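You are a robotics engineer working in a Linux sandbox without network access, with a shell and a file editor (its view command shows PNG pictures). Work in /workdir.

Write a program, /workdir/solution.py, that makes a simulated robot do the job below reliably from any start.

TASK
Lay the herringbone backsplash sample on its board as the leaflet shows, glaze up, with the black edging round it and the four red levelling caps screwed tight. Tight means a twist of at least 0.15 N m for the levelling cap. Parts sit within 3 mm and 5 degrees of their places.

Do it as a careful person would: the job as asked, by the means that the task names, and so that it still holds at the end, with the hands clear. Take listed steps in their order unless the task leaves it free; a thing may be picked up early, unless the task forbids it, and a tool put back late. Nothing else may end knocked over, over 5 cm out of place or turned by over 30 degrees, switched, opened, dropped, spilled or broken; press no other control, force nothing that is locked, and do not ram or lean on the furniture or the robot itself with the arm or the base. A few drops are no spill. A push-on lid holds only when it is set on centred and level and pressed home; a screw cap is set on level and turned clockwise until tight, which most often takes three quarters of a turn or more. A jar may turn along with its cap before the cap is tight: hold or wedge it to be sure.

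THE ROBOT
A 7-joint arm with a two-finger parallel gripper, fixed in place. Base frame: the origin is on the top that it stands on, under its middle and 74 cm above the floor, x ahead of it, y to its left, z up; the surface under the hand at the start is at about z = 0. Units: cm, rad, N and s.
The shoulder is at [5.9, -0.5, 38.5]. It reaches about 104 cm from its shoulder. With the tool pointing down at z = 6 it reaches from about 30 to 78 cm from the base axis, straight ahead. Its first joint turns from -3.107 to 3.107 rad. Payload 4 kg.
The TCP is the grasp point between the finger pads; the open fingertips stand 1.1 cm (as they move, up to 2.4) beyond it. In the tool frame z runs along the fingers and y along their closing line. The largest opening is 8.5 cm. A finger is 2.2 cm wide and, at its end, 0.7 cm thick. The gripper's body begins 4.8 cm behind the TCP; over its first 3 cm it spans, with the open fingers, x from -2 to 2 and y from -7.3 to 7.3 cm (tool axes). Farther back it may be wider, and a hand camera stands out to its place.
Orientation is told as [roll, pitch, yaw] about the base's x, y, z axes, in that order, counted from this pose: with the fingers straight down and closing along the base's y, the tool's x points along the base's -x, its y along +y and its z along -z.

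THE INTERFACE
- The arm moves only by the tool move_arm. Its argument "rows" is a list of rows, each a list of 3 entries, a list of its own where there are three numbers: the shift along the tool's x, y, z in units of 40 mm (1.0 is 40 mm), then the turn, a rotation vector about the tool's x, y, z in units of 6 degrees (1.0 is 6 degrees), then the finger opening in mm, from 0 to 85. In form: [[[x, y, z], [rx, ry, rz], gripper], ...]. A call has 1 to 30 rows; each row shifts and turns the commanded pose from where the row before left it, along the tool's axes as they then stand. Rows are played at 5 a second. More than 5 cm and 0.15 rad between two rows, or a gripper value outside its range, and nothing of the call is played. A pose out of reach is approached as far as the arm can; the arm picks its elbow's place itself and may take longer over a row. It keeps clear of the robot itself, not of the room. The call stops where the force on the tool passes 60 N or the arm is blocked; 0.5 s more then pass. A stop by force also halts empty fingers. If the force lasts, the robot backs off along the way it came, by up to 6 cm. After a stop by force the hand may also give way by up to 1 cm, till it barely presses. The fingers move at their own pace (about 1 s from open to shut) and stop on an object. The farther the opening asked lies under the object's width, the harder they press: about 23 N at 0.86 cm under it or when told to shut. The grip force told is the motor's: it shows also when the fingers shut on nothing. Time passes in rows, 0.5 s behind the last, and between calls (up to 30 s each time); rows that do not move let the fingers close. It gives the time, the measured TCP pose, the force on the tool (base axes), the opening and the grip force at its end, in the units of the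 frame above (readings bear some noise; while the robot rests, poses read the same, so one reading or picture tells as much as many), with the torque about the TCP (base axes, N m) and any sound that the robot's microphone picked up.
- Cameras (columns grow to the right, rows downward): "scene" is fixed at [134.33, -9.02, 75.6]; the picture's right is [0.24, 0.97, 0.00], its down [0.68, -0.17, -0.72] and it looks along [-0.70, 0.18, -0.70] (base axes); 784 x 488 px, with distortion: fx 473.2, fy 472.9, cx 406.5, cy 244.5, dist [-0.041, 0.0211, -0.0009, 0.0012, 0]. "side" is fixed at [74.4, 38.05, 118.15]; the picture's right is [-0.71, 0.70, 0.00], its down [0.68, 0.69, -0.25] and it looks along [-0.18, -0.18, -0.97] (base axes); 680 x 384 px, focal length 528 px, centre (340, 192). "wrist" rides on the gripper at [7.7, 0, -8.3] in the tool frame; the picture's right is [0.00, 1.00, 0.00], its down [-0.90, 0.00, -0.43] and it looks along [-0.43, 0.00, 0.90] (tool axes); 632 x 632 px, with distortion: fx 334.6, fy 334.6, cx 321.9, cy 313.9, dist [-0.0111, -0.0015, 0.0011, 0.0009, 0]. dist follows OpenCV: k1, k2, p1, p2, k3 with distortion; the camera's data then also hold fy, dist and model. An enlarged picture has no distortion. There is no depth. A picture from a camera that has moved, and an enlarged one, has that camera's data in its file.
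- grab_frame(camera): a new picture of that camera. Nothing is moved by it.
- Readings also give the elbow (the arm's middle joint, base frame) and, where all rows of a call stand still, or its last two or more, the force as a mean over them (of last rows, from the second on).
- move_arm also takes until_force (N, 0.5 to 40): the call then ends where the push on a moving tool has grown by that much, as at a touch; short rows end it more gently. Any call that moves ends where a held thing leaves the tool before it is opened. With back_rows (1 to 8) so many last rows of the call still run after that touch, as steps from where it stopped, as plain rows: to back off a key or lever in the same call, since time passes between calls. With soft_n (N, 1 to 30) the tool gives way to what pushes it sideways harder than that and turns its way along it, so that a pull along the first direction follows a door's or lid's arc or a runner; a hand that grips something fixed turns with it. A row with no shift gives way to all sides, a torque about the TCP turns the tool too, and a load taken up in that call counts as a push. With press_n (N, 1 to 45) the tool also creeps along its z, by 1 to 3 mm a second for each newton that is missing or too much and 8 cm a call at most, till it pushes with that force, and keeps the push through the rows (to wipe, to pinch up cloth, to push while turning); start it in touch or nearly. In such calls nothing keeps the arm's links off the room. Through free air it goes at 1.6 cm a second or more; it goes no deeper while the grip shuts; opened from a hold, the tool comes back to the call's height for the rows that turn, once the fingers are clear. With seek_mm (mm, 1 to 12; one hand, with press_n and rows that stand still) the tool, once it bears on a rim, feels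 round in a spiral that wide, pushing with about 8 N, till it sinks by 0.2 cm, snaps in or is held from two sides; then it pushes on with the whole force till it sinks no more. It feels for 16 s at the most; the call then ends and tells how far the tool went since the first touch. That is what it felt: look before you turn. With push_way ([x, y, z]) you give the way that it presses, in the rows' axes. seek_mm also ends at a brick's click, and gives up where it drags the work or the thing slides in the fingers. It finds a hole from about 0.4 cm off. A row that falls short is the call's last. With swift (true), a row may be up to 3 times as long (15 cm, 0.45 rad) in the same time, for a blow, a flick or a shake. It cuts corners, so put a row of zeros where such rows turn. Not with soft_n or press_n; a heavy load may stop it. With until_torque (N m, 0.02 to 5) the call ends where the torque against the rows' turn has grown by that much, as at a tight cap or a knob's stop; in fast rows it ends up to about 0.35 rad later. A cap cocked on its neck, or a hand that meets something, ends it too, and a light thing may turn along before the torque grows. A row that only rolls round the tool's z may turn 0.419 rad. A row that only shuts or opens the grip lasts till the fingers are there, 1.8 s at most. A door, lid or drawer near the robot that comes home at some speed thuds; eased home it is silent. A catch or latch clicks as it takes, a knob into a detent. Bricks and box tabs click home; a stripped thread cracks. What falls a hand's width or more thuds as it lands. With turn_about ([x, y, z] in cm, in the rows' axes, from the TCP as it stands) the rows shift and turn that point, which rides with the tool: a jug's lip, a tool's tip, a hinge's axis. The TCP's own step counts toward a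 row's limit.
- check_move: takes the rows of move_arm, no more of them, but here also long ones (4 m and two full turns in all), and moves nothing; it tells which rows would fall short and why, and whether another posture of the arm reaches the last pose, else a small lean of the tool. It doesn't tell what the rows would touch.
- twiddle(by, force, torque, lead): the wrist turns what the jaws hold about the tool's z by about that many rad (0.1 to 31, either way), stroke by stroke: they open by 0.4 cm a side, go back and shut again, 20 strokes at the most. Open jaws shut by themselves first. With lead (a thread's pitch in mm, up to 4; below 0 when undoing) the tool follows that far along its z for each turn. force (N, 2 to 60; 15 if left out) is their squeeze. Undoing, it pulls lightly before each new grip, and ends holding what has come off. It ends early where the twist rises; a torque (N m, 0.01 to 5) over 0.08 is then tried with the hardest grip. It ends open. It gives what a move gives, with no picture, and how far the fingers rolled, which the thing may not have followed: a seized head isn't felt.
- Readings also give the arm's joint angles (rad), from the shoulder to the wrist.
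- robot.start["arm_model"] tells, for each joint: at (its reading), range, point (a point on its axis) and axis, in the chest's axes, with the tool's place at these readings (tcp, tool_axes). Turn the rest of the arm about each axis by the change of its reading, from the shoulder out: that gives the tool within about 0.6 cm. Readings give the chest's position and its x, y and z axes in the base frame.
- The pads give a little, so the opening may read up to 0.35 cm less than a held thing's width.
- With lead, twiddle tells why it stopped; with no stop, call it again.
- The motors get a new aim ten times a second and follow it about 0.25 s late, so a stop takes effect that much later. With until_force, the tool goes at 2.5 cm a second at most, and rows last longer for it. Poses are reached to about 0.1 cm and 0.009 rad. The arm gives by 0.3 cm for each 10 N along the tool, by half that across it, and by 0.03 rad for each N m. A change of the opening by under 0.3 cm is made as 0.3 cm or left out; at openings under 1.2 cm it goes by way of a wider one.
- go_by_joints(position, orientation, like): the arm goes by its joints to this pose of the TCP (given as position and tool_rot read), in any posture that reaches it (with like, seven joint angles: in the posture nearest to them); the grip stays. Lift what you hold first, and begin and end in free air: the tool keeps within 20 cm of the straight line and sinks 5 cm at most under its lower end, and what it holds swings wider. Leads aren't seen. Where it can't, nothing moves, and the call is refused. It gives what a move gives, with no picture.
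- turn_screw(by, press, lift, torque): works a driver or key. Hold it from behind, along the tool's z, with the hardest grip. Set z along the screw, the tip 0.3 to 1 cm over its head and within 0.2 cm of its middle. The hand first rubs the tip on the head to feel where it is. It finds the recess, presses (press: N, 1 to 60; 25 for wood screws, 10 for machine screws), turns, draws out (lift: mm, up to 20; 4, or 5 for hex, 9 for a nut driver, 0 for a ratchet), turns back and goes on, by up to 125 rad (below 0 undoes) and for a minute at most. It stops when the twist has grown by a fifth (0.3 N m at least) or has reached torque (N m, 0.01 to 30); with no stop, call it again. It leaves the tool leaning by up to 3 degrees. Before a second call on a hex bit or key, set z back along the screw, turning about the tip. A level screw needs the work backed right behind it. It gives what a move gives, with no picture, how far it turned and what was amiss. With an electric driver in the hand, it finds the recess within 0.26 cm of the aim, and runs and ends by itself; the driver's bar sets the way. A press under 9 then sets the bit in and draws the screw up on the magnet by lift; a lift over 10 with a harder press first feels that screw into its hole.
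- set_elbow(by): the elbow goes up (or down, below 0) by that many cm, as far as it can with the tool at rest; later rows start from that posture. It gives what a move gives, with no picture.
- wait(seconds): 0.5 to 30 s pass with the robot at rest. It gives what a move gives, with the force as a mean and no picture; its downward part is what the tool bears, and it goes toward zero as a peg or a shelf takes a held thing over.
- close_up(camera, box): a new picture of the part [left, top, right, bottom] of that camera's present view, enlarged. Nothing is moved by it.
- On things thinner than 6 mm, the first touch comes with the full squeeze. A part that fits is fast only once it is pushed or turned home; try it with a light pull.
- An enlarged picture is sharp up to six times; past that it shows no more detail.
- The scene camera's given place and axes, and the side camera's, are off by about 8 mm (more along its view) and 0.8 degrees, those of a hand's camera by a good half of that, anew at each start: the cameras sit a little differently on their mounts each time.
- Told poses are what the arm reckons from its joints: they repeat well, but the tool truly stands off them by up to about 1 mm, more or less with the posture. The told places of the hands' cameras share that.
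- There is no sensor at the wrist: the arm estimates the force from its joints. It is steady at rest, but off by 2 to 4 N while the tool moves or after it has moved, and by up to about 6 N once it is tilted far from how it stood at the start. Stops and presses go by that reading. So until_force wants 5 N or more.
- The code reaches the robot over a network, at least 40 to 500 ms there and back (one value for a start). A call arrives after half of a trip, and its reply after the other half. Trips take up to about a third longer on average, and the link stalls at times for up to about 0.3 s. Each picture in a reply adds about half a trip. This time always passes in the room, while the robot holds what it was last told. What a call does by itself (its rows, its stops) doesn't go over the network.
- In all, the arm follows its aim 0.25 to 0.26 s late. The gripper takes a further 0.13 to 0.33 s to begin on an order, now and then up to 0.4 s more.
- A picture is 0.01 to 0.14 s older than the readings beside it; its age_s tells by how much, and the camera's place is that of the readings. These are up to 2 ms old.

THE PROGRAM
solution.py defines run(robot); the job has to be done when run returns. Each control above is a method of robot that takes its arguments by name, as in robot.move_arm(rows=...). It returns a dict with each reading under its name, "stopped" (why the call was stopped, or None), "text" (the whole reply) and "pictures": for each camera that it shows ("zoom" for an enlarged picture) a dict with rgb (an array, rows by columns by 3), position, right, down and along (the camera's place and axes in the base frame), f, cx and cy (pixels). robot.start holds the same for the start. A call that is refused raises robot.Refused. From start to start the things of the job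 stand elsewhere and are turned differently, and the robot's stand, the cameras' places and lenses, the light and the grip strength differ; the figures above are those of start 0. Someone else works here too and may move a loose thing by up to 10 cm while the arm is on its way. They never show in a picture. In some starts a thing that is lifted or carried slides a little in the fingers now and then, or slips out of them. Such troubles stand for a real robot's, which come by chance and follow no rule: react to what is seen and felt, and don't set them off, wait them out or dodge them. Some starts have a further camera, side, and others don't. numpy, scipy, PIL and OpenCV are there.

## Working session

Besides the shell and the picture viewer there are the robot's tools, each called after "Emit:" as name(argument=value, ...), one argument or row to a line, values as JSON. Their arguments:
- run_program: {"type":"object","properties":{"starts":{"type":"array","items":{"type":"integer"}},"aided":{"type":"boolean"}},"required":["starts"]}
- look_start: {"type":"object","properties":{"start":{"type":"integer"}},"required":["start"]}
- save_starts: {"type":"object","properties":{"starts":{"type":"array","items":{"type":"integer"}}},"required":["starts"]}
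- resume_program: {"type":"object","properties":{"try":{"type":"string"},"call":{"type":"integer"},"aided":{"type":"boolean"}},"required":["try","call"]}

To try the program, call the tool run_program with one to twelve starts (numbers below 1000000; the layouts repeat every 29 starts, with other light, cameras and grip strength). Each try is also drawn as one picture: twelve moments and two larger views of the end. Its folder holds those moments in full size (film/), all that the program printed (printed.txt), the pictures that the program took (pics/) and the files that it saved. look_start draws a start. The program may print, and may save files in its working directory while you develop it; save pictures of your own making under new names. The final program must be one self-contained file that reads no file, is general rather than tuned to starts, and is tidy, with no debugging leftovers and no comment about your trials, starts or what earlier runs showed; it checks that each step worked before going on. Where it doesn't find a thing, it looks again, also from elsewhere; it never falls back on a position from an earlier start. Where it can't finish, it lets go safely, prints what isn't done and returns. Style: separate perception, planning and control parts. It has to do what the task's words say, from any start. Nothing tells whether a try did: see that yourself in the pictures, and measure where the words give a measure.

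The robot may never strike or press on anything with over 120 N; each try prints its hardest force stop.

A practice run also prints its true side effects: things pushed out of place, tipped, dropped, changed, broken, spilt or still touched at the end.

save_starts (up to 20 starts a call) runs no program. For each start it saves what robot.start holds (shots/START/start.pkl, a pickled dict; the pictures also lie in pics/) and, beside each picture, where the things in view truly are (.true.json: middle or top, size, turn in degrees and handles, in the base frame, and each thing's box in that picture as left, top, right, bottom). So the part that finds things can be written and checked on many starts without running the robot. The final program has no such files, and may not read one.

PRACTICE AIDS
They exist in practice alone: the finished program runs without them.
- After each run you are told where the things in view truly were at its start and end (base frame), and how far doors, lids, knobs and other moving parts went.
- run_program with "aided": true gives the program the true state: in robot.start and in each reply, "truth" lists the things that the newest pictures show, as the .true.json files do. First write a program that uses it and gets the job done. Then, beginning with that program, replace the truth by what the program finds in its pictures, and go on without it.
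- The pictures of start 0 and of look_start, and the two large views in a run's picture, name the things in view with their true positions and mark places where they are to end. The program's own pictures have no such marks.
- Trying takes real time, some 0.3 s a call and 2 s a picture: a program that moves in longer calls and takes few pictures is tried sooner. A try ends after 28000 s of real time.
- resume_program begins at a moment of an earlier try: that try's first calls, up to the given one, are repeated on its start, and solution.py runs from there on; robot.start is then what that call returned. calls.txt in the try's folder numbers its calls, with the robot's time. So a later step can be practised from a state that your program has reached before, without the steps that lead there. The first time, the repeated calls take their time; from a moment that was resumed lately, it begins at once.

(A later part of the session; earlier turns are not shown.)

```bash
cd /workdir && cat src/e_job.py
```

```text
# ======================================================================================================
# The job
# ======================================================================================================

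SURVEY_HEIGHT = 42.0
SURVEY = ((-65, 38, 0.2), (-40, 50, 0.5), (-20, 38, 0.2), (0, 50, 0.5), (15, 38, 0.2), (35, 50, 0.5),
          (50, 38, 0.2), (65, 50, 0.5), (75, 38, 0.2))  # azimuth in degrees, radius, pitch
OVERVIEW_DISTANCE = 30.0
ATTEMPTS = 24  # for one place; a look and a move count one each
SEATED = (-0.3, 0.18)  # how far the top of a part that sits in its place may be felt below or above its height


class Job:
    """Does the leaflet's steps: for each part it looks, plans, acts and checks."""

    def __init__(self, robot):
        self.arm, self.linkage = Arm(robot), Linkage(robot.start)
        self.scene = self.planner = None
        self.sweep_shifts = itertools.cycle((0, 8, 16))  # degrees, so that each sweep looks from elsewhere
        self.load = None  # the kind of the part in the hand, and its frame in the tool's
        self.rim_error = None  # from the board's frame to the one that its rim gives in the overview

    # ---------------------------------------------------------------------------------- getting about

    def lift(self):
        """Goes straight up till the fingers, and what they hold, are above all parts."""
        arm = self.arm
        lowest = min(lowest_finger(arm.aim, 0), lowest_finger(arm.aim, arm.width))
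        if self.load:
            kind, frame = self.load
            lowest = (arm.aim * frame)(part_corners(kind))[:, 2].min()
        missing = self.scene.travel_height() - lowest
        if missing > 0.3:
            arm.move(raised(arm.aim, missing), stride=1.2)

    def travel(self, goal):
        self.lift()
        way = self.planner.route(self.arm.aim, goal, self.arm.width, self.load)
        if way is None:
            raise Hindered("no free way was found")
        self.arm.move(*way, stride=3.0 if self.load else 4.5)

    def high_pose(self, azimuth, radius, pitch):
        """A pose above all things, with the hand leaning outward."""
        point = self.linkage.shoulder * [1, 1, 0] + radius * direction(azimuth) + SURVEY_HEIGHT * UP
        return hand_pose(point, azimuth, pitch)

    def straighten(self):
        """Goes up, and there takes the usual posture by the joints."""
        x, y, _, heading, pitch, _ = coordinates(self.arm.aim)
        azimuth = np.arctan2(y, x)
        pose = self.high_pose(np.clip(azimuth, -1.2, 1.2), 50, 0.5)
        with suppress(Hindered):
            self.travel(hand_pose(pose.origin, heading - azimuth + np.clip(azimuth, -1.2, 1.2), min(pitch, 0.5)))
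        if self.arm.aim.origin[2] < SURVEY_HEIGHT - 8:
            self.arm.move(raised(self.arm.aim, SURVEY_HEIGHT - 8 - self.arm.aim.origin[2]))
        self.arm.swing(pose, self.linkage.posture(pose))

    def look(self):
        return self.arm.look().without(stand_corners(self.scene.leaflet))

    def look_at(self, point, distance, near):
        pose = self.planner.viewpoint(point, distance, near, self.arm.mount)
        if pose is None:
            raise Hindered("no viewpoint was found")
        if self.arm.is_contorted and not self.load:
            self.straighten()
        self.travel(pose)
        self.arm.raise_elbow()
        if self.load:
            return self.without_load(self.look())
        self.arm.set_fingers(WIDEST)
        return self.look()

    def look_at_part(self, part, near, stretch=1.0):
        return self.look_at(part.frame(UP * part.kind.height), stretch * max(20, 1.2 * part.kind.length), near)

    def look_at_board(self, distance=OVERVIEW_DISTANCE, turn=0.0):
        middle = self.scene.board([*RIM_MIDDLE, 0])
        return self.look_at(middle, distance, hand_pose(middle, np.arctan2(middle[1], middle[0]) + turn))

    def without_load(self, view):
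        kind, frame = self.load
        return view.without((view.tool * frame)(part_corners(kind, 0.5)))

    # ---------------------------------------------------------------------------------- finding things

    def sweep(self, shift):
        """Wrist views from high up, near and far in turn, all round the arm's front."""
        arm, views = self.arm, []
        poses = [self.high_pose(np.radians(degrees - shift), radius, pitch) for degrees, radius, pitch in SURVEY]
        if self.scene is None:
            arm.move(raised(arm.aim, SURVEY_HEIGHT - arm.aim.origin[2]))
        for pose in poses[::-1] if arm.aim.origin[1] > 0 else poses:
            try:
                if self.scene:
                    self.travel(pose)
                    arm.set_fingers(WIDEST)
                else:
                    arm.swing(pose, self.linkage.posture(pose))
            except Hindered:
                continue
            views.append(arm.look())
        return views

    def survey(self):
        """Finds the board and the leaflet, calibrates the wrist camera on the board, and finds the parts."""
        views = []
        for _ in range(3):
            views += self.sweep(next(self.sweep_shifts))
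            room = self.arm.look_from_room()
            board = find_board(views) or find_board([room])
            leaflet = board and find_leaflet([*views, room], board)
            if leaflet:
                break
        else:
            raise Hindered("the board and its leaflet were not found")
        self.scene = Scene(board, leaflet)
        self.planner = Planner(self.linkage, self.scene)
        self.calibrate(views)
        self.scene.leaflet = find_leaflet(views, self.scene.board) or leaflet
        self.take_stock(views)

    def calibrate(self, far_views):
        arm, scene = self.arm, self.scene
        for more in (0, 3, 6):
            views = [self.look_at_board(distance + more, turn) for distance, turn in ((19, -1.3), (24, 1.3))]
            views.append(self.look_at_board())
            scene.board = find_board(views[2:]) or scene.board
            error, board, agreeing = calibrate(views + far_views, scene.board)
            if agreeing < 90:
                error, board, agreeing = calibrate(views, scene.board)
            if agreeing >= 50:
                arm.camera_error, scene.board = error, board
                for view in views + far_views:
                    view.camera = view.told.nudged(error)
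                self.rim_error = board.inverse() * fit_board(views[2], board, 0.2).frame
                return
        raise Hindered("the spacers on the board could not be made out")

    def take_stock(self, views):
        scene = self.scene
        views = [view.without(stand_corners(scene.leaflet)) for view in views]
        strays = [replace(part, failures=0) for part in scene.loose if part.astray]
        found = [part for part in find_parts(views, scene.board)
                 if not any(stray.kind is part.kind and overlaps(stray, part) for stray in strays)]
        found = strays + sorted(found, key=lambda part: -part.score)
        scene.loose = [part for index, part in enumerate(found)
                       if sum(other.kind is part.kind for other in found[:index]) < scene.wanted(part.kind)
                       or part.score > 1.7]
        scene.table = Table(views, scene.board, scene.leaflet, scene.loose)

    def search(self, kind, *spots):
        """Looks over the whole table anew; if a part still lacks, it may lie at one of the spots or on the board."""
        scene = self.scene
        self.take_stock(self.sweep(next(self.sweep_shifts)))
        for spot in (*spots, *scene.board([(-8, 1, BED), (8, 1, BED)])):
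            if scene.lacks(kind):
                scene.loose.append(Part(kind, Frame.level(*spot), astray=True))
                self.trace(scene.loose[-1], self.arm.aim)

    def follow_board(self):
        """Measures the board anew, as it may have been shifted. Gives the view of it."""
        scene = self.scene
        for stretch in (1.0, 1.6, 1.0, 2.0, 1.0):
            view = self.look_at_board(stretch * OVERVIEW_DISTANCE)
            fit = fit_board(view, scene.board, 0.5)
            if fit.support > 0.7 and stretch == 1:
                scene.move_board(fit_board(view, fit.frame, 0.2).frame * self.rim_error.inverse())
                return view
            scene.move_board(find_board([view], scene.board) or scene.board)
        raise Hindered("the board was lost from sight")

    def measure(self, part, near):
        """Measures a loose part from close by, and its neighbours. Tells whether it was found."""
        part.score, (_, _, _, heading, pitch, _) = 0.0, coordinates(near)
        for stretch, turn in ((1.0, 0), (1.2, 1.0), (1.8, -0.5)):
            self.update(self.look_at_part(part, hand_pose(near.origin, heading + turn, pitch), stretch))
            if part.score or part not in self.scene.loose:
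                return part in self.scene.loose
        self.scene.loose.remove(part)
        return False

    def update(self, view):
        """Brings the parts on the table in line with a view."""
        scene = self.scene
        for part in [part for part in scene.loose if not part.astray]:
            fit = fit_resting(view, part.kind, part.frame, 1.0)
            fit = fit_resting(view, part.kind, fit.frame, 0.2)
            if (fit.sighted > 0.75 and fit.support > 0.55
                    and (part.kind.shape != "edging" or is_edging(view, part.kind, fit.frame))):
                part.frame, part.score = fit.frame, fit.support
                if part.kind.colour == "white" and tile_colour(view, part.kind, part.frame) == "green":
                    part.kind = GREEN if part.kind is WHITE else GREEN_HALF
            elif fit.sighted > 0.9:
                part.score = 0.0
        shapes = {place.kind.shape for place in PLACES if scene.lacks(place.kind)}
        for part in find_parts([view], scene.board, sorted(shapes)):
            there = [known for known in scene.loose if overlaps(part, known)]
            if not any(known.score for known in there):
                scene.loose = [known for known in scene.loose if known not in there] + [part]

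    def trace(self, part, near):
        """Looks from two sides for a part that has gone astray. Tells whether it was found."""
        scene, heading = self.scene, coordinates(near)[3]
        known = [other for other in (*scene.loose, *scene.laid.values()) if other is not part]
        for stretch, turns in ((1.2, (0, 1.2)), (1.6, (-1.2, 0.6))):
            views = [self.look_at_part(part, hand_pose(near.origin, heading + turn), stretch) for turn in turns]
            frame = find_stray(views, part.kind, part.frame.origin, known)
            if frame:
                part.frame = settled(part.kind, frame)
                if part.frame.origin[2] == 0:
                    part.astray = False
                    self.update(views[-1])
                return part in scene.loose
        scene.loose.remove(part)
        return False

    # ------------------------------------------------------------------------------------ moving parts

    def slide(self, move):
        """Drags a tile over the table with the fingertips on its glaze."""
        arm, first = self.arm, move.track[0]
        self.travel(raised(first, self.scene.travel_height() - move.part.kind.height))
        arm.set_fingers(move.opening)
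        if not arm.feel(raised(first, -1.5)) or abs(arm.pose.origin[2] - first.origin[2]) > 0.6:
            raise Hindered("the fingers did not come down on the tile")
        sag = arm.aim.origin[2] - first.origin[2]
        move.part.frame = move.goal
        arm.drag(*(raised(pose, sag) for pose in move.track[1:]))

    def pick(self, move):
        arm, kind, pose = self.arm, move.part.kind, move.first_pose
        self.travel(raised(pose, self.scene.travel_height() - move.part.frame.origin[2]))
        arm.set_fingers(move.opening)
        arm.feel(pose)
        if arm.pose.origin[2] > pose.origin[2] + 0.2:
            raise Hindered("the fingers met something beside the part")
        along, _, deeper = pose.local(arm.aim.origin)
        if self.scene.is_on_stud(move.part):
            arm.unscrew()
        else:
            arm.grip(kind)
        if not arm.holds(kind):
            arm.set_fingers(move.opening)
            raise Hindered("the fingers did not close on the part")
        self.scene.loose.remove(move.part)
        self.load = kind, squared(move.hold).nudged([along, 0, deeper, 0, 0, 0]).inverse()

    def carry(self, move):
        """Takes a part to its goal. If that fails, the part is put back, or noted where it fell."""
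        self.pick(move)
        try:
            self.hover(move)
            self.set_down(move)
        except TROUBLES:
            self.put_back(move.part)
            raise
        part = Part(move.part.kind, move.goal, astray=move.part.astray and not move.place)
        if move.place:
            self.check(part, move.place)
        else:
            self.scene.loose.append(part)

    def over_goal(self, move, underside):
        """The tool's pose with the held part's underside that high over its goal, and a little off the studs."""
        pose = move.goal * self.load[1].inverse()
        dodge = self.scene.board.axes @ away_from_studs(move.place) if move.place else np.zeros(3)
        return Frame(pose.axes, pose.origin + 0.3 * dodge + (underside - move.goal.origin[2]) * UP)

    def hover(self, move):
        """Brings the part over its goal, and sees how it lies in the hand and whether the board is still there."""
        scene, kind = self.scene, move.part.kind
        for looked_for_board in (False, True):
            self.travel(self.over_goal(move, scene.travel_height()))
            if not self.arm.holds(kind):
                raise Hindered("the part slipped out")
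            if not move.place:
                return
            view = self.look()
            if kind.shape != "edging":
                self.load = kind, view.tool.inverse() * fit_held(view, kind, view.tool * self.load[1])
            if looked_for_board or board_is_at(self.without_load(view), scene.board):
                return
            goal_on_board = scene.board.inverse() * move.goal
            self.follow_board()
            move.goal = scene.board * goal_on_board

    def set_down(self, move):
        arm, kind = self.arm, move.part.kind
        pose = release_pose(move, self.load[1].inverse())
        arm.move(self.over_goal(move, self.scene.travel_height() - 0.3))
        if not move.place:
            arm.feel(raised(pose, 0.05))
        elif kind is CAP:
            arm.feel(pose, stride=0.25)
            if arm.holds(kind) and arm.pose.origin[2] > pose.origin[2] + 1.1:
                arm.seek()
        else:
            arm.feel(self.over_goal(move, 3.5), raised(pose, 0.6), pose, stride=0.35)
        if not arm.holds(kind):
            raise Hindered("the part slipped out")
        if arm.pose.origin[2] > pose.origin[2] + (1.1 if kind is CAP else 0.7):
            raise Hindered("the part met something above its goal")
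        self.load = None
        if move.place and kind is CAP:
            if not arm.screw_tight():
                raise Hindered("the cap did not come tight")
        else:
            arm.set_fingers(kind.grip_width + (1.4 if kind is CAP else 0.8))

    def put_back(self, part):
        """Sets a held part down where it came from, or else right here; it has to be looked for afterward."""
        arm = self.arm
        frame = self.load[1] if self.load else part.frame
        if self.load and arm.holds(part.kind):
            pose = part.frame * frame.inverse()
            with suppress(Hindered):
                self.travel(raised(pose, self.scene.travel_height() - part.frame.origin[2]))
            arm.feel(raised(arm.aim, pose.origin[2] - arm.aim.origin[2]))
        x, y, _ = (arm.pose * frame).origin if self.load else arm.pose.origin
        self.load = None
        self.scene.loose.append(Part(part.kind, Frame.level(x, y, BED), astray=True))
        arm.set_fingers(max(arm.width, part.kind.grip_width) + 0.8)

    # ---------------------------------------------------------------------------------------- checking

    def touch(self, part, place, along=0.0):
        """Sets the fingertips on a part. Gives how far its top stands above where it should be."""
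        arm, opening = self.arm, 2.4 if part.kind.shape == "tile" else 0.0
        top = place_frame(self.scene.board, place).origin[2] + part.kind.height
        point = part.frame([along * part.kind.length, 0, 0]) * [1, 1, 0] + top * UP
        pose = self.planner.touching(point, part.frame.angle, opening, arm.aim)
        if pose is None:
            raise Hindered("the part could not be touched")
        self.travel(raised(pose, max(self.scene.travel_height(), top + 1.5) - top))
        arm.set_fingers(opening)
        arm.feel(raised(pose, 1.0), raised(pose, -0.7), stride=0.3)
        return arm.pose.origin[2] - pose.origin[2]

    def check(self, part, place):
        """Feels whether a part sits in its place. An edging that rests on the rim is nudged into its slot."""
        scene = self.scene
        scene.laid[place] = part
        try:
            for nudges_left in (2, 1, 0):
                spots = (-0.33, 0.33) if part.kind.shape == "edging" else (0.0,)
                rises = [self.touch(part, place, along) for along in spots]
                if SEATED[0] < min(rises) and max(rises) < SEATED[1]:
                    return
                if part.kind.shape != "edging" or min(rises) < SEATED[0] or max(rises) > 1.8 or not nudges_left:
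                    raise Hindered("the part does not sit in its place")
                high = spots[int(np.argmax(rises))]
                steps = edging_nudges(-np.sign(high) * part.frame.axes[:, 0], towards(scene.board, part.frame))
                self.nudge(part, place, steps, high)
        except Hindered:
            scene.loose.append(replace(scene.laid.pop(place), astray=True))
            raise

    def nudge(self, part, place, steps, along=0.0):
        """Presses on a part and drags it step by step till it sinks into its place."""
        arm, rise = self.arm, self.touch(part, place, along)
        level = arm.pose.origin[2] - rise
        for step in steps if rise > SEATED[1] else ():
            arm.drag(step * arm.aim)
            if arm.pose.origin[2] < level + SEATED[1]:
                break
        self.follow_board()

    def inspect(self):
        """Looks over the laid parts; one that is in doubt is looked at closely, and taken up again if it is amiss."""
        scene, view = self.scene, self.follow_board()
        clamped = any(place.kind is CAP for place in scene.laid)
        for place, part in list(scene.laid.items()):
            if clamped and part.kind.shape == "tile":
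                continue
            if not is_in_place(view, part) and not is_in_place(self.look_at_part(part, self.arm.aim), part):
                with suppress(Hindered):
                    self.check(part, place)

    # --------------------------------------------------------------------------------------- the steps

    def act(self, move):
        if move.track:
            self.slide(move)
        elif move.nudges:
            self.nudge(move.part, move.place, move.nudges)
            self.scene.loose.remove(move.part)
            self.check(Part(move.part.kind, place_frame(self.scene.board, move.place)), move.place)
        else:
            self.carry(move)

    def attempt(self, move):
        """Acts, and keeps count of failures: a part that resists twice may not lie as it seems to."""
        try:
            self.act(move)
            move.part.failures = 0
        except Hindered:
            move.part.failures += 1
            move.part.astray |= move.part.failures > 1
            raise

    def lay(self, place):
        """Brings a part to the place. Each part is measured right before it is moved."""
        scene, measured, trouble = self.scene, [], "no part was found for it"
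        for _ in range(ATTEMPTS):
            try:
                stray = next((part for part in scene.loose if part.astray and part not in measured), None)
                move = None if stray else self.planner.next_move(place)
                if stray:
                    if self.trace(stray, self.arm.aim):
                        measured.append(stray)
                    else:
                        self.search(stray.kind, stray.frame.origin)
                elif move is None:
                    measured = []
                    self.search(place.kind)
                elif move.part not in measured:
                    measured += [move.part] * self.measure(move.part, move.first_pose)
                else:
                    measured = []
                    self.attempt(move)
            except TROUBLES as hindrance:
                trouble = str(hindrance)
            if place in scene.laid:
                return
        raise Hindered(f"{place}: {trouble}")

    def work(self):
        """Lays the parts step by step, and looks the board over after each step and after each cap."""
        stages = [*LEAFLET_STEPS[:-1], *((place,) for place in LEAFLET_STEPS[-1])]
        for count in range(1, len(stages) + 1):
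            due = list(itertools.chain(*stages[:count]))
            for _ in range(3):
                for place in due:
                    if place not in self.scene.laid:
                        self.lay(place)
                self.inspect()
                if all(place in self.scene.laid for place in due):
                    break
            else:
                raise Hindered("the parts did not stay in their places")

    def withdraw(self):
        """Takes the open hand up and away from the work."""
        if self.scene:
            with suppress(*TROUBLES):
                self.arm.set_fingers(self.arm.width + 0.8)
                self.lift()
                self.look_at_board()

    def undone(self):
        return [place for place in PLACES if self.scene is None or place not in self.scene.laid]


def run(robot):
    job = Job(robot)
    try:
        job.survey()
        job.work()
    except TROUBLES as trouble:
        print(f"Stopped: {trouble}")
    job.withdraw()
    for place in job.undone():
        print(f"Not done: {place}")
```

```bash
cd /workdir && cat src/c_planning.py
```

```text
# ======================================================================================================
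# Planning
# ======================================================================================================

FINGERS_DOWN = np.diag([1.0, -1.0, -1.0])
CLEARANCE = 1.2  # kept between the arm and tall things
LEAST_CLEARANCE = 0.9  # where there is no other way; patches that may be mere marks on the table count as this
CLUTTER_HEIGHT = 13.0
SLIDING_OPENING = 1.6
RELEASE_HEIGHT = TILE_TOP + 0.08  # of the fingertips over the board: just above the tiles next door
GENTLE_PITCHES = (0.0, 0.1, -0.1)
STEEP_PITCHES = (0.0, 0.1, -0.1, 0.25, -0.25, 0.4, -0.4, 0.55, 0.7, 0.82)


def hand_axes(angles):
    """Tool axes for heading, pitch and roll. The camera is toward the heading; pitch points the fingers that way."""
    return Rotation.from_euler("ZYX", np.asarray(angles) * [1, -1, 1]).as_matrix() @ FINGERS_DOWN


def hand_pose(point, heading, pitch=0.0, roll=0.0):
    return Frame(hand_axes((heading, pitch, roll)), np.array(point, float))


def coordinates(pose):
    """x, y, z, heading, pitch and roll, with the heading counted so that it stays within the wrist's range."""
    heading, pitch, roll = Rotation.from_matrix(pose.axes @ FINGERS_DOWN).as_euler("ZYX")
    outward = np.arctan2(pose.origin[1], pose.origin[0])
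    return np.array([*pose.origin, outward + wrap(heading - outward), -pitch, roll])


def between(start, end, stride, turn):
    """Coordinates on the straight way between two others, no more than a stride and a turn apart."""
    change = end - start
    count = max(np.linalg.norm(change[:3]) / stride, np.linalg.norm(change[3:]) / turn, 1)
    return np.linspace(start, end, int(np.ceil(count)) + 1)


def raised(pose, by):
    return Frame(pose.axes, pose.origin + by * UP)


def finger_points(opening, behind=(0.0,)):
    """Points on the fingers' inner and outer faces in the tool's frame, that far behind their tips."""
    sides = np.outer((-1, 1), (opening / 2, opening / 2 + FINGER_THICKNESS)).ravel()
    return box_corners(np.linspace(-1, 1, 5) * FINGER_WIDTH / 2, sides, fingertip(opening) - np.array(behind))


def lowest_finger(pose, opening):
    return pose(finger_points(opening))[:, 2].min()


def hand_balls(opening):
    """Balls (x, y, z, radius) in the tool's frame that wrap the hand and the wrist."""
    half, tip = opening / 2, fingertip(opening)
    balls = [(0, 0, -9, 4.2), (0, 0, -13.5, 4.5), (0, 0, -18, 4.8), (0, 0, -22.5, 4.8), (0, 0, -27, 5.0),
             (-3.8, 0, -10, 2.0), (4.5, 0, -10, 2.5)]
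    for side in (-1, 1):
        balls += [(0, side * (half + 0.3), tip - 1.0, 1.2), (0, side * (half + 0.6), tip - 3.0, 1.3),
                  (0, side * (half + 1.2), tip - 5.0, 1.9), (0, side * (3.9 + half / 3), -6.5, 2.2),
                  (7.7, side * 0.9, -9.2, 2.5), (6.0, side * 2.6, -15.5, 2.6)]
    return np.array(balls)


def prism_distance(one, other):
    """The distance from a solid, given the signed distances from its section and from its extent."""
    return np.hypot(np.maximum(one, 0), np.maximum(other, 0)) + np.minimum(np.maximum(one, other), 0)


def leaflet_distance(leaflet, points):
    """The distance from the sheet, from the foot that it stands on and from the strut between them."""
    x, y, z = np.moveaxis(leaflet.local(points), -1, 0)
    out, up = x * np.cos(SHEET_LEAN) + z * np.sin(SHEET_LEAN), z * np.cos(SHEET_LEAN) - x * np.sin(SHEET_LEAN)
    sheet = prism_distance(np.abs(out) - 0.3, up - SHEET_HEIGHT - 0.2)
    foot = prism_distance(np.abs(x + STAND_DEPTH / 2) - STAND_DEPTH / 2, z - 0.3)
    strut = np.maximum.reduce([out, up - SHEET_HEIGHT, -x - STAND_DEPTH])
    return np.minimum(prism_distance(np.minimum(sheet, foot), np.abs(y) - SHEET_WIDTH / 2),
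                      prism_distance(strut, np.abs(y) - 12))


class Linkage:
    """The arm as upper arm, forearm and hand, with the elbow up."""

    def __init__(self, start):
        model = start["arm_model"]
        chest = Frame(np.array(start["chest axes"], float).T, np.array(start["chest position"], float))
        points, axes = chest([*model["point"], model["tcp"]]), np.array(model["axis"]) @ chest.axes.T
        self.shoulder = np.array([*points[0, :2], points[1, 2]])
        self.upper, self.fore, self.hand = (abs((points[i + 2] - points[i]) @ axes[i + 1]) for i in (1, 3, 5))
        self.most_bend = model["range"][3][1] - 0.08

    def solve(self, origins, fingers):
        """Azimuth, the upper arm's lean, the elbow's bend, and where the elbow and the wrist are."""
        wrist = origins - self.hand * fingers
        reach = wrist - self.shoulder
        span, azimuth = np.linalg.norm(reach, axis=1), np.arctan2(reach[:, 1], reach[:, 0])
        bend = np.arccos(np.clip((span ** 2 - self.upper ** 2 - self.fore ** 2) / (2 * self.upper * self.fore), -1, 1))
        lean = np.arccos(reach[:, 2] / span) - np.arctan2(self.fore * np.sin(bend),
                                                          self.upper + self.fore * np.cos(bend))
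        upward = np.column_stack([np.sin(lean) * np.cos(azimuth), np.sin(lean) * np.sin(azimuth), np.cos(lean)])
        return azimuth, lean, bend, self.shoulder + self.upper * upward, wrist

    def posture(self, pose):
        """Joint angles near to those for a pose that is upright or leans along its heading."""
        azimuth, lean, bend, _, _ = (value[0] for value in self.solve(pose.origin[None], pose.axes[None, :, 2]))
        fingers = np.arctan2(pose.axes[:, 2] @ direction(azimuth), pose.axes[2, 2]) % (2 * np.pi)
        turn = wrap(coordinates(pose)[3] - azimuth)
        return [float(angle) for angle in (azimuth, lean, 0, bend, 0, fingers - lean - bend, turn)]

    def links(self, rows, fingers):
        """Whether each row of coordinates is in easy reach, and points along the arm for it."""
        azimuth, _, bend, elbow, wrist = self.solve(rows[:, :3], fingers)
        wrist_bend = np.arccos(np.clip(((wrist - elbow) * fingers).sum(axis=1) / self.fore, -1, 1))
        easy = ((bend > 0.33) & (bend < self.most_bend) & (wrist_bend < 1.9)
                & (np.abs(rows[:, 3] - azimuth) < 2.45) & (np.abs(azimuth) < 1.8))
        points = [elbow + share * (wrist - elbow) for share in np.linspace(0, 1, 8)]
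        points += [elbow + share * (self.shoulder - elbow) for share in np.linspace(0.1, 0.6, 6)]
        return easy, np.stack(points, axis=1)


def top_of(part):
    return part.frame(part_corners(part.kind))[:, 2].max()


@dataclass
class Scene:
    """What is known of the work: `laid` holds the part that lies in each finished place."""
    board: Frame
    leaflet: Frame
    table: Table = None
    loose: list = field(default_factory=list)
    laid: dict = field(default_factory=dict)

    def move_board(self, board):
        change, self.board = board * self.board.inverse(), board
        for part in self.laid.values():
            part.frame = change * part.frame

    def wanted(self, kind):
        return sum(place.kind is kind and place not in self.laid for place in PLACES)

    def lacks(self, kind):
        """Whether fewer parts of the kind are known for sure than are wanted."""
        return self.wanted(kind) > sum(part.kind is kind and part.score > 0 and not part.failures
                                       for part in self.loose)

    def is_on_stud(self, part):
        gaps = np.linalg.norm(self.board.local(part.frame.origin)[:2] - STUDS, axis=1)
        return part.kind is CAP and part.frame.lean < 0.4 and gaps.min() < 0.9

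    def low_distance(self, points, but=None):
        """The distance from the board with its rim, spacers and studs, and from the parts."""
        z, outside = points[..., 2], board_distance(self.board, points)
        rim = np.maximum(outside, -outside - RIM_WIDTH)
        gaps = [prism_distance(outside, z - BED), prism_distance(rim, z - RIM_TOP)]
        for middles, radius, top in ((STUDS, STUD_RADIUS, STUD_TOP), (SPACERS[:, :2], SPACER_RADIUS, RIM_TOP)):
            nearest = np.linalg.norm(self.board.local(points)[..., None, :2] - middles, axis=-1).min(axis=-1)
            gaps.append(prism_distance(nearest - radius, z - top))
        gaps += [prism_distance(part_distance(part, points), z - top_of(part))
                 for part in (*self.loose, *self.laid.values()) if part is not but]
        return np.min(gaps, axis=0)

    def travel_height(self):
        """How high the underside of a carried part has to be."""
        return max([STUD_TOP, *map(top_of, (*self.loose, *self.laid.values()))]) + 0.9


@dataclass
class Move:
    """A part is to be carried to `goal`; or slid there along `track`, or by `nudges`, with the fingers on its top."""
    part: Part
    hold: Frame  # the tool in the part's frame
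    opening: float
    goal: Frame
    cost: float
    place: Place = None
    track: list = None
    nudges: list = None

    @property
    def first_pose(self):
        return self.part.frame * self.hold


def holds(kind, pitches, astray=False):
    """(cost, the tool in the part's frame) for the ways of gripping a part across its width.

    A part that has gone astray may have to be taken farther from its middle, or with a smaller bite.
    """
    offsets = (0,) if kind is CAP else (0, -0.7, 0.7) if kind.length == kind.width else (0, -1, 1, -2.1, 2.1)
    if astray and kind is not CAP:
        offsets += (-0.3 * kind.length, 0.3 * kind.length)
    leans = [(pitch, 0.0) for pitch in pitches]
    if kind.shape == "edging":
        leans += [(0.0, roll) for roll in (-0.08, 0.08, -0.16, 0.16)]
    lifts = (0, 0.2, 0.4) if astray else (0,)
    for turn, offset, (pitch, roll), lift in itertools.product(kind.turns, offsets, leans, lifts):
        pose = hand_pose(direction(turn) * (offset + np.sin(pitch) * FINGER_WIDTH / 2), turn, pitch, roll)
        pose = pose.nudged([0, 0, -fingertip(kind.grip_width), 0, 0, 0])
        height = kind.grip_height - min(abs(pitch), 0.1) * 1.2 + lift
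        yield 1.5 * abs(offset) + 40 * abs(pitch) + 60 * abs(roll) + 20 * lift, raised(
            pose, height - lowest_finger(pose, kind.grip_width))


def righting_holds(lean):
    """(cost, hold) for gripping a cap's body from the side of its top, when its axis leans toward its x."""
    for slant, (heading, sign) in itertools.product((0.0, 0.2, 0.4, 0.6, 0.8), ((np.pi, -1), (0.0, 1))):
        across = np.clip(lean - slant, 0, QUARTER)  # between the fingers and the cap's axis
        tip = np.array([0.5 * np.sin(across), 0, 0.8 + np.sin(across) * FINGER_WIDTH / 2])
        if sign * slant < 0.65:
            yield 5 * abs(slant - 0.6), hand_pose(tip, heading, sign * across).nudged(
                [0, 0, -fingertip(CAP.grip_width), 0, 0, 0])


def pressing_pose(point, heading, pitch, opening):
    """The tool with the lowest edge of its fingertips on a point."""
    edge = [-np.sign(pitch) * FINGER_WIDTH / 2, 0, fingertip(opening)]
    return hand_pose(point - hand_axes((heading, pitch, 0)) @ edge, heading, pitch)


def squared(hold):
    """The hold once the closing pads have rolled the part square to them."""
    return hold.nudged([0, 0, fingertip(0), -coordinates(hold)[5], 0, 0]).nudged([0, 0, -fingertip(0), 0, 0, 0])


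def landing_lean(part, hold):
    """How a shifted part is set down: level, or for a cap held from the side so that it falls onto its flange."""
    lean = min(max(np.arccos(-hold.axes[2, 2]) - 0.6, 0), 0.55) if part.is_toppled else 0
    return Frame.level(0, 0, np.sin(lean) * CAP.width / 2).nudged([0, 0, 0, 0, lean, 0])


def release_pose(move, hold):
    """Where the tool lets go of a part that it holds in that way."""
    pose = move.goal * hold
    if move.place is None or move.part.kind is CAP:
        return pose
    return raised(pose, max(RELEASE_HEIGHT - lowest_finger(pose, move.part.kind.grip_width), 0))


def away_from_studs(place):
    """The direction, in the board's frame, that takes a part off the studs beside its place, not under it."""
    frame, push = Frame.level(place.x, place.y, 0, place.angle), np.zeros(3)
    half = np.array([place.kind.length, place.kind.width, 0]) / 2
    for stud in frame.local(np.column_stack([STUDS, np.zeros(4)])):
        gap = np.clip(stud, -half, half) - stud
        if 0 < np.linalg.norm(gap) < 0.6:
            push += frame.axes @ gap / np.linalg.norm(gap)
    return np.clip(push, -1, 1)


def away_from_rim(place):
    """The direction, in the board's frame, from the rim's square edge toward the spacers' slopes."""
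    corners = Frame.level(place.x - RIM_MIDDLE[0], place.y - RIM_MIDDLE[1], 0, place.angle)(part_corners(place.kind))
    near = np.abs(corners[:, :2]) > RIM_INSIDE - 0.2
    return np.array([*-np.sign((np.sign(corners[:, :2]) * near).sum(axis=0)), 0])


def towards(board, frame):
    """The direction across a part that points to the middle of the board."""
    return frame.axes[:, 1] * np.sign(frame.local(board.origin)[1])


def tile_nudges(frame, target):
    """Small steps that take a tile from where it lies to its cell, and then once round it."""
    turn = min((wrap(target.angle + QUARTER * count - frame.angle) for count in range(4)), key=abs)
    start, end = np.array([*frame.origin[:2], frame.angle]), np.array([*target.origin[:2], frame.angle + turn])
    count = max(np.linalg.norm(end[:2] - start[:2]) / 0.4, abs(turn) / 0.06)
    way = [Frame.level(x, y, 0, angle) for x, y, angle in np.linspace(start, end, int(count) + 2)]
    ring = ((0.2, 0.2), (-0.2, 0.2), (-0.2, -0.2), (0.2, -0.2), (0, 0))
    way += [way[-1] * Frame.level(x, y) for x, y in ring]
    return [after * before.inverse() for before, after in zip(way, way[1:])]


def edging_nudges(onward, inward):
    """Small steps that take an edging off the rim and then, in a zigzag, along its slot."""
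    steps = [0.2 * inward] + [0.35 * onward + 0.25 * sign * inward for sign in (0, -1, 1, -1, 1, 0, 0, 0)]
    return [Frame.level(*step) for step in steps]


class Planner:
    """Chooses grips, ways and viewpoints that the arm can reach without touching anything."""

    def __init__(self, linkage, scene):
        self.linkage, self.scene = linkage, scene

    def clearance(self, rows, opening, load=None):
        """How far the arm and a held (kind, frame in the tool's) stay from tall things; -9 out of reach."""
        rows = np.atleast_2d(rows)
        axes, balls = hand_axes(rows[:, 3:]), hand_balls(opening)
        if load:
            kind, frame = load
            stretch, radius = (kind.length - kind.width) / 2, 0.6 * kind.width
            middles = frame([(x, 0, kind.height / 2) for x in np.linspace(-stretch, stretch, 15)])
            balls = np.vstack([balls, np.column_stack([middles, np.full(15, radius)])])
        easy, links = self.linkage.links(rows, axes[:, :, 2])
        centres = rows[:, None, :3] + np.einsum("nij,bj->nbi", axes, balls[:, :3])
        gaps = [leaflet_distance(self.scene.leaflet, centres) - balls[:, 3],
                leaflet_distance(self.scene.leaflet, links) - 5.5,
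< truncated lines 298-336 >
...costs).sum()]:
            room = self.finger_room(part.frame * ways[index], part)
            if room:
                yield costs[index] + 3 * (1.4 - room), ways[index], part.kind.grip_width + room

    def laying(self, part, place):
        """The best move that takes the part straight to its place, or None."""
        scene, moves = self.scene, []
        if part.is_toppled:
            return None
        bias = 0.04 * away_from_studs(place) + 0.1 * away_from_rim(place)
        target = place_frame(scene.board * Frame.level(*bias), place)
        studs = scene.board(np.column_stack([STUDS, np.zeros(4)]))
        pitches = (0.0,) if part.kind is CAP else GENTLE_PITCHES
        for cost, hold, opening in itertools.islice(self.grips(part, pitches), 24):
            options = [Move(part, hold, opening, target * Frame.level(0, 0, 0, turn), cost, place)
                       for turn in part.kind.turns]
            poses = [release_pose(move, squared(hold)) for move in options]
            for move, pose, strain in zip(options, poses, self.strain(poses, WIDEST if part.kind is CAP else opening)):
                fingers = pose(finger_points(part.kind.grip_width + 0.4))
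                if np.isfinite(strain) and np.linalg.norm((fingers[:, None] - studs)[..., :2], axis=-1).min() > 0.85:
                    moves.append(replace(move, cost=cost + strain))
        return min(moves, key=lambda move: move.cost, default=None)

    def is_handy(self, part, frame):
        """Whether the part could be gripped from straight above, with reach to spare, if it lay there."""
        if not 27 < np.linalg.norm((frame.origin - self.linkage.shoulder)[:2]) < 70.5:
            return False
        poses = [frame * hold for cost, hold in holds(part.kind, (0.0,)) if cost == 0]
        strains = self.strain(poses, WIDEST)
        return any(strain < 4 and self.finger_room(pose, part) >= 1.0 for pose, strain in zip(poses, strains))

    def obstacles(self, part, margin):
        """A lookup of what lies at points round the part: one bit for each loose part, the top bit for the rest."""
        scene, scale, half = self.scene, 4, 200
        steps = np.arange(-half, half + 1) / scale
        points = box_corners(steps, steps, (0,)).reshape(len(steps), -1, 3) + part.frame.origin * [1, 1, 0]
        fixed = np.minimum.reduce([board_distance(scene.board, points), leaflet_distance(scene.leaflet, points) - 0.7,
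                                   scene.table.room(points)])
        bits = (fixed < margin).astype(np.int64) << 62
        for index, other in enumerate(scene.loose[:62]):
            if other is not part:
                bits |= (part_distance(other, points) < margin).astype(np.int64) << index

        def lookup(places):
            """For x, y and angle of the part along the last axis, the bits of all that it would touch."""
            x, y = np.meshgrid(np.linspace(-0.5, 0.5, int(part.kind.length / 1.3) + 2) * part.kind.length,
                               np.linspace(-0.5, 0.5, 4) * part.kind.width)
            spots = (places[..., :1] + 1j * places[..., 1:2] - complex(*part.frame.origin[:2])
                     + (x + 1j * y).ravel() * np.exp(1j * places[..., 2:])) * scale
            rows, columns = (np.clip(np.rint(v).astype(int) + half, 0, 2 * half) for v in (spots.real, spots.imag))
            return np.bitwise_or.reduce(bits[rows, columns], axis=-1)
        return lookup

    def places_round(self, part, radius, spacing, turns):
        """x, y and angle for the part at places within easy reach, and what it costs to bring it there."""
        steps = np.arange(-radius, radius + 0.1, spacing)
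        change = box_corners(steps, steps, turns)
        places = change + [*part.frame.origin[:2], part.frame.angle]
        span = np.linalg.norm(places[:, :2] - self.linkage.shoulder[:2], axis=1)
        cost = np.hypot(change[:, 0], change[:, 1]) + 8 * np.abs(change[:, 2])
        order = [i for i in np.argsort(cost) if 27 < span[i] < 70.5]
        return places[order], cost[order]

    def slides(self, part):
        """(move, the parts in its way) for straight slides that make a tile handy, those least hindered first."""
        ends, costs = self.places_round(part, 33, 1.5, np.radians([0, -15, 15, -30, 30, -50, 50, -70, 70]))
        start, lookup = np.array([*part.frame.origin[:2], part.frame.angle]), self.obstacles(part, 0.4)
        met = self.obstacles(part, 1.5)(ends)
        for share in np.linspace(0.06, 1, 16):
            met |= lookup(start + share * (ends - start))
        costs = costs + [np.inf if bits >> 62 else 100 * bin(bits).count("1") for bits in met]
        for index in np.argsort(costs)[:min(np.isfinite(costs).sum(), 300)]:
            blockers = [other for bit, other in enumerate(self.scene.loose[:62]) if met[index] >> bit & 1]
            others = [other for other in self.scene.loose if other not in blockers]
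            unhindered = Planner(self.linkage, replace(self.scene, loose=others))
            goal = Frame.level(*ends[index, :2], 0, ends[index, 2])
            track = unhindered.is_handy(part, goal) and unhindered.track(part, goal)
            if track:
                hold = part.frame.inverse() * track[0]
                yield Move(part, hold, SLIDING_OPENING, goal, 20 + costs[index], track=track), blockers

    def track(self, part, goal):
        """Poses for fingers that press on a tile, if need be near its end, and take it to the goal; or None."""
        turn, stretch = wrap(goal.angle - part.frame.angle), (part.kind.length - part.kind.width) / 2
        outward = np.arctan2(part.frame.origin[1], part.frame.origin[0] - self.linkage.shoulder[0])
        near_end = -np.sign(part.frame.axes[:, 0] @ direction(outward)) * (stretch + 0.8)
        pitches = np.array([*STEEP_PITCHES[3:], 0.95])
        for along, swing in itertools.product((0, near_end), (0, -0.25, 0.25, -0.5, 0.5, -0.8, 0.8, -1.3, 1.3)):
            ends = np.array([[*frame([along, 0, part.kind.height]), outward + swing + turned]
                             for frame, turned in ((part.frame, 0), (goal, turn))])
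            usable = [pitches[np.isfinite(self.strain([pressing_pose(end[:3], end[3], pitch, SLIDING_OPENING)
                                                       for pitch in pitches], SLIDING_OPENING, 4))] for end in ends]
            pairs = sorted((pair for pair in itertools.product(*usable) if pair[0] * pair[1] > 0),
                           key=lambda pair: abs(pair[0]) + 2 * abs(pair[0] - pair[1]))
            for pair in pairs[:4]:
                poses = [pressing_pose(row[:3], *row[3:], SLIDING_OPENING)
                         for row in np.linspace(*np.column_stack([ends, pair]), 13)]
                if (np.isfinite(self.strain(poses, SLIDING_OPENING, 4).max())
                        and all(self.body_is_clear(pose, part, SLIDING_OPENING) for pose in poses)):
                    return poses
        return None

    def shifting(self, part, keep_clear=None):
        """A move that sets the part down on a free spot where it is handy, or None."""
        grips = list(itertools.islice(self.grips(part, STEEP_PITCHES), 4))
        if not grips:
            return None
        spots, costs = self.places_round(part, 42, 2.0, np.radians(np.arange(-90, 91, 30)))
        free = self.obstacles(part, 2.0)(spots) == 0
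        leans = [landing_lean(part, hold) for _, hold, _ in grips]
        for spot, cost in zip(spots[free], costs[free]):
            level = Frame.level(*spot[:2], 0, spot[2])
            if keep_clear is not None and part_distance(Part(part.kind, level), keep_clear).min() < 7:
                continue
            strains = self.strain([level * lean * hold for lean, (_, hold, _) in zip(leans, grips)], WIDEST)
            for lean, (effort, hold, opening), strain in zip(leans, grips, strains):
                if strain < 25 and self.finger_room(level * lean * hold, part) >= 1.0 and self.is_handy(part, level):
                    return Move(part, hold, opening, level * lean, 50 + effort + cost)
        return None

    def fetching(self, part, depth=2):
        """A move that brings a part nearer to being handy: of that part, or of one in its way; or None."""
        slidable = part.kind.shape == "tile" and not part.astray
        slide, blockers = next(self.slides(part), (None, ())) if slidable else (None, ())
        if slide and not blockers:
            return slide
        move = self.shifting(part)
        if move or not depth:
            return move
        way = np.linspace(part.frame.origin, slide.goal.origin, 12) if slide else part.frame.origin[None]
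        beside = [p for p in self.scene.loose
                  if p is not part and part_distance(p, part.frame(part_corners(part.kind))).min() < 3]
        for other in sorted(blockers or beside, key=lambda p: np.linalg.norm(p.frame.origin)):
            move = self.shifting(other, way) or self.fetching(other, depth - 1)
            if move:
                return replace(move, cost=move.cost + 100)
        return None

    def nudging(self, part, place):
        """A move for a tile that has just missed its cell, or None."""
        target = place_frame(self.scene.board, place)
        miss = target.inverse() * part.frame
        if (part.kind.shape == "tile" and np.linalg.norm(miss.origin[:2]) < 2.0 and miss.origin[2] < 1.3
                and np.abs(wrap(miss.angle + part.kind.turns)).min() < 0.3):
            return Move(part, None, 0.0, target, 0.0, place, nudges=tile_nudges(part.frame, target))
        return None

    def next_move(self, place):
        """The next thing to do so that a part comes to the place, or None. Strays are dealt with first."""
        movable = [part for part in self.scene.loose if part.failures < 4]
        strays = [part for part in movable if part.astray]
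        for parts in (strays, movable):
            suited = [part for part in parts if part.kind is place.kind]
            for plan, chosen in ((lambda part: self.nudging(part, place), suited),
                                 (lambda part: self.laying(part, place), suited),
                                 (self.fetching, strays if parts is strays else suited)):
                moves = [move for move in map(plan, chosen) if move]
                if moves:
                    return min(moves, key=lambda move: move.cost + 15 * (move.part.failures + (not move.part.score)))
        return None

    def touching(self, point, angle, opening, near):
        """A pose, as like `near` as may be, with the fingertips on a point and square to that angle; or None."""
        options = box_corners(angle + QUARTER * np.arange(4), (0, 0.1, -0.1, 0.25), (0,))[:, :2]
        poses = [pressing_pose(point, heading, pitch, opening) for heading, pitch in options]
        costs = 8 * np.abs(wrap(options[:, 0] - coordinates(near)[3])) + 150 * np.abs(options[:, 1])
        costs += self.strain(poses, opening)
        return poses[np.argmin(costs)] if np.isfinite(costs).any() else None

    def viewpoint(self, point, distance, near, mount):
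        """A pose, as like `near` as may be, from which the wrist camera sees the point above the fingers."""
        heading, pitch = coordinates(near)[3:5]
        options = box_corners((0, -0.5, 0.5, -1, 1, -1.6, 1.6, -2.4, 2.4), (0, 0.2, -0.2, 0.45, -0.45, 0.7),
                              (1, 1.4, 2))
        poses, costs = [], []
        for (turn, lean, stretch), rise in itertools.product(options, (0.14, 0.4)):
            pose = hand_pose(np.zeros(3), heading + turn, np.clip(pitch + lean, -0.45, 0.85))
            sight = mount(distance * stretch * np.array([0, -np.sin(rise), np.cos(rise)]))
            poses.append(Frame(pose.axes, point - pose(sight)))
            costs.append(6 * abs(turn) + 8 * abs(lean) + 8 * (stretch - 1) + 4 * rise)
        costs = costs + self.strain(poses, WIDEST, 0)
        for index in np.argsort(costs)[:np.isfinite(costs).sum()]:
            line = np.linspace(poses[index](mount.origin), point, 30)[:-3]
            if (lowest_finger(poses[index], 0) > self.scene.travel_height()
                    and leaflet_distance(self.scene.leaflet, line).min() > 2):
                return poses[index]
        return None

    def route(self, start, goal, opening, load=None):
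        """Poses to pass on a free way to the goal, as low and as short as may be; or None."""
        first, last = coordinates(start), coordinates(goal)
        roomy = min(CLEARANCE, *self.clearance([first, last], opening, load))
        for needed, count in ((roomy, 600), (roomy, 2000), (min(roomy, LEAST_CLEARANCE), 2000)):
            def is_free(a, b):
                return self.clearance(between(a, b, 1.5, 0.1), opening, load).min() > needed - 0.05

            if is_free(first, last):
                return [goal]
            stops = self.roadmap_way(first, last, count, needed, opening, load)
            way, at = [], 0
            while stops and at < len(stops) - 1:
                at = max(i for i in range(at + 1, len(stops)) if i == at + 1 or is_free(stops[at], stops[i]))
                way.append(hand_pose(stops[at][:3], *stops[at][3:]))
            if way:
                return way
        return None

    def roadmap_way(self, first, last, count, needed, opening, load):
        """The shortest free chain through coordinates that are strewn round the straight way; or None."""
        random = np.random.default_rng(count)
        shares = np.clip(random.uniform(-0.2, 1.2, (count, 2)), 0, 1)
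        nodes = first + shares[:, [0, 0, 0, 1, 0, 0]] * (last - first)
        nodes[:, :2] += random.normal(size=(count, 2)) * random.choice([3, 8, 16], (count, 1))
        nodes[:, 3] += random.normal(size=count) * random.choice([0, 0.6], count)
        leans = random.choice([0, 0, 0, 0.25, -0.25], count)
        nodes[:, 4] += leans
        nodes[:, 2] += random.choice([0, 0, 0, 0, 9, 19, 29], count) + np.abs(leans) * (load[0].length if load else 4)
        nodes = np.vstack([first, last, nodes[self.clearance(nodes, opening, load) > needed]])
        scaled = nodes * [1, 1, 1, 10, 20, 20]
        lengths, near = (found[:, 1:] for found in cKDTree(scaled).query(scaled, min(13, len(nodes))))
        rows = np.linspace(nodes[:, None], nodes[near], 10)[1:-1].reshape(-1, 6)
        gaps = np.concatenate([self.clearance(chunk, opening, load) for chunk in np.array_split(rows, 8)])
        one, slot = np.nonzero(gaps.reshape(8, *near.shape).min(axis=0) > needed - 0.05)
        heights = nodes[one, 2] + nodes[near[one, slot], 2]
        costs = lengths[one, slot] * (heights if load else 1) + 1e-6
        graph = csr_matrix((costs, (one, near[one, slot])), shape=(len(nodes),) * 2)
        onward, chain = dijkstra(graph, directed=False, indices=1, return_predecessors=True)[1], [0]
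        while chain[-1] not in (1, -9999):
            chain.append(onward[chain[-1]])
        return list(nodes[chain]) if chain[-1] == 1 else None
```

```bash
cd /workdir && cat dev/shim.py dev/build.py dev/brief.py; ls runs
```

```text
# ---- dev shim
import time as _t, os as _os, pickle as _pk, sys as _sys
_log=open('log.txt','w'); _n=[0]; _depth=[0]; _truth=[None]
def _f(v):
    if isinstance(v,Frame):
        if v.axes[2,2]<0:
            c=coordinates(v); return '<%.2f %.2f %.2f h%.2f p%.2f r%.2f>'%tuple(c)
        return '(%.2f %.2f %.2f|%.1f%s)'%(*v.origin,np.degrees(v.angle),' lean%.3f'%v.lean if v.lean>.002 else '')
    if isinstance(v,Part): return v.kind.name+_f(v.frame)+'*'*v.astray
    if isinstance(v,Kind): return v.name
    if isinstance(v,Fit): return 'Fit%s s%.2f/%.2f'%(_f(v.frame),v.support,v.sighted)
    if isinstance(v,Move): return '%s %s hold%s o%.1f -> %s c%.1f'%('SLIDE' if v.track else 'NUDGE' if v.nudges else 'LAY' if v.place else 'SHIFT',_f(v.part),_f(v.hold),v.opening,_f(v.goal),v.cost)
    if isinstance(v,View): return 'view%s'%getattr(v,'n','')
    if isinstance(v,(float,np.floating)): return '%.3f'%v
    if isinstance(v,np.ndarray): return str(v.round(3).tolist()) if v.size<10 else 'arr'
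    if isinstance(v,(list,tuple)): return '['+', '.join(map(_f,v))+']' if len(v)<8 else '[%d]'%len(v)
    if isinstance(v,(Job,Arm,Planner)): return ''
    return str(v)[:150]
def _say(*a): print(' '*_depth[0]+' '.join(a),file=_log,flush=True)
def _wrap(owner,name,args=True,enter=True,only=None):
    g=globals(); fn=g[name] if owner is None else getattr(owner,name)
    def w(*a,**k):
        if only and _sys._getframe(1).f_code.co_name not in only: return fn(*a,**k)
        txt=name+' '+(' '.join(map(_f,a)) if args else '')
        if enter: _say('>',txt)
        _depth[0]+=1; t=_t.process_time()
        try: r=fn(*a,**k)
        except Hindered as e:
            _depth[0]-=1; _say('!',name,str(e)[:200]); raise
        except Exception as e:
            import traceback; _depth[0]-=1; _say('!',name,'EXC',repr(e)[:200]); print(traceback.format_exc(),file=_texts,flush=True); raise
        _depth[0]-=1; t=_t.process_time()-t
        if r is not None or not enter: _say('=',name if enter else txt,'->',_f(r),'[%.1fs]'%t if t>1 else '')
        return r
    if owner is None: g[name]=w
    else: setattr(owner,name,w)
_do0=Arm._do
def _do(self,control,**k):
    _n[0]+=1; r=_do0(self,control,**k)
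    if 'truth' in r and r.get('pictures'):
        tr=r['truth']; tr=tr['things'] if isinstance(tr,dict) else tr
        near=[t for t in tr if np.linalg.norm(np.array(t['centre'][:2])-self.pose.origin[:2])<9]
        _say('  truth',*['%s %s y%s t%s;'%(t['name'],t['centre'],t['yaw'],t.get('tilt')) for t in near])
    if control=='grab_frame': _say('#%d pic %s w%.2f'%(_n[0],k['camera'],self.width))
    else: _say('#%d'%_n[0],control[:5],'t%.0f'%r['time'],_f(self.pose),'F%s'%r['contact_force'],'M%.2f w%.2f'%(r['moment'][2],r['gripper_width']),'q3 %.2f q7 %.2f'%(r['joint angles'][2],r['joint angles'][6]),(r.get('stopped') or '')[:110],str(r.get('sound') or r.get('sounds') or ''))
    if control!='grab_frame' and (control!='move_arm' or r.get('stopped')): print('#%d'%_n[0],r['text'],file=_texts,flush=True)
    return r
Arm._do=_do; _texts=open('texts.txt','w')
_look0=Arm.look
def _look(self):
    v=_look0(self); v.n=_n[0]; return v
Arm.look=_look
for _m in [m for m in vars(Job) if m[0]!='_' and m not in ('travel','look_at','look_at_part','look','look_at_board','without_load','lift','over_goal','act','work','attempt','undone','high_pose')]: _wrap(Job,_m,args=_m not in ('take_stock','calibrate'))
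_wrap(None,'fit_held',enter=False); _wrap(Planner,'next_move',args=False,enter=False); _wrap(Arm,'twist',enter=False)
for _m in ('find_board','find_leaflet','calibrate','find_stray','board_is_at'): _wrap(None,_m,args=False,enter=False)
_jobs=[m for m in vars(Job) if m!='update']+['board_is_at','is_in_place']
_wrap(None,'is_in_place',enter=False)
for _m in ('fit_part','fit_board','fit_resting'): _wrap(None,_m,enter=False,only=_jobs)
_ts=Job.take_stock
def _take(self,views):
    _ts(self,views)
    for p in self.scene.loose: _say('   ',_f(p),'%.2f'%p.score)
    _pk.dump(dict(board=vars(self.scene.board),leaflet=vars(self.scene.leaflet),loose=[(p.kind.name,vars(p.frame)) for p in self.scene.loose],error=self.arm.camera_error,views=[v.n for v in views]),open('stock%d.pkl'%_n[0],'wb'))
Job.take_stock=_take
_up=Job.update
def _update(self,view):
    before={p:(p.kind,p.frame) for p in self.scene.loose}; _up(self,view)
    for p in self.scene.loose:
        if p not in before: _say('   new',_f(p),'%.2f'%p.score)
        elif np.linalg.norm(p.frame.origin-before[p][1].origin)>.3 or p.kind is not before[p][0]: _say('   moved',_f(before[p][1]),_f(p))
    for p in before:
        if p not in self.scene.loose: _say('   gone',_f(p))
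Job.update=_update
if _os.path.exists('/workdir/dev/extra.py'): exec(open('/workdir/dev/extra.py').read())
"""python3 dev/build.py [final] -> solution.py"""
import sys,glob
src='\n\n'.join(open(f).read().rstrip('\n')+'\n' for f in sorted(glob.glob('/workdir/src/*.py')))
if 'final' not in sys.argv:
    import os
    src+='\n\n'+open('/workdir/dev/shim.py').read()
open('/workdir/solution.py','w').write(src)
print(len(src.splitlines()),'lines')
"""condensed log of runs"""
import sys,re
for run in [a for a in sys.argv[1:] if a[0]!="-"]:
    L=open(f'/workdir/runs/{run}/log.txt').read().split('\n'); out=[]; n='0'; t='0'; last=None
    for l in L:
        s=l.strip(); m=re.match(r'#(\d+) \w+ t(\d+)',s)
        if m: n,t=m[1],m[2]
        if s.startswith('> lay'): out.append('\n#%s t%s %s:'%(n,t,re.sub(r' on the board|levelling ','',s[6:]).strip()))
        elif s.startswith('> slide'): out.append('S')
        elif s.startswith('> carry'): out.append('L' if ' LAY ' in s else 'M')
        elif s.startswith('> nudge'): out.append('NUDGE#'+n)
        elif s.startswith('> sweep'): out.append('SWEEP')
        elif s.startswith('> trace'): out.append('TRACE#'+n)
        elif s.startswith('> put_back'): out.append('PUTBACK')
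        elif s.startswith('= touch'): out.append(s.split('->')[1].strip()[:5])
        elif s.startswith('= twist'): out.append('tw'+s.split('->')[1].strip()[:4])
        elif s.startswith('!'):
            msg=s.split(' ',2)[2]
            if msg!=last: out.append('!#%s[%s]'%(n,msg[:70]))
            last=msg; continue
        elif s.startswith(('gone','new','moved')) and (s[0]!='m'): out.append('{'+s.split('|')[0]+')}')
        elif s.startswith('= is_in_place') and s.endswith('False'): out.append('DOUBT(%s)'%s[14:].split('|')[0])
        elif s.startswith('= board_is_at') and s.endswith('False'): out.append('BOARD?')
        elif s.startswith('= find_stray'): out.append('stray'+s.split('->')[1])
        elif s.startswith('= calibrate'): out.append('cal'+s.split('->')[1])
        elif 'left the tool' in s: out.append('SLIP#'+n)
        if s.startswith('>'): last=None
    txt=' '.join(out)
    rows=txt.split('\n')
    if '-a' not in sys.argv: rows=[r for i,r in enumerate(rows) if i==0 or not re.fullmatch(r'#\d+ t\d+ [^:]*: ([SM] )*L( -?0\.[01]\d*)+ ?',r)]
    print('==',run,'t'+t,'\n'.join(r[:900] for r in rows))
003_start0
004_start0
005_start0
006_start0
007_start0
008_start0
009_start0
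010_start107
010_start131
010_start25
010_start37
010_start49
010_start84
011_start0
012_start0
013_start0
014_start0
015_start1170
015_start1172
015_start1180
016_start1170
017_start2031
017_start2040
017_start2052
017_start2055
018_start2902
018_start2903
018_start2904
018_start2905
018_start2906
018_start2907
```

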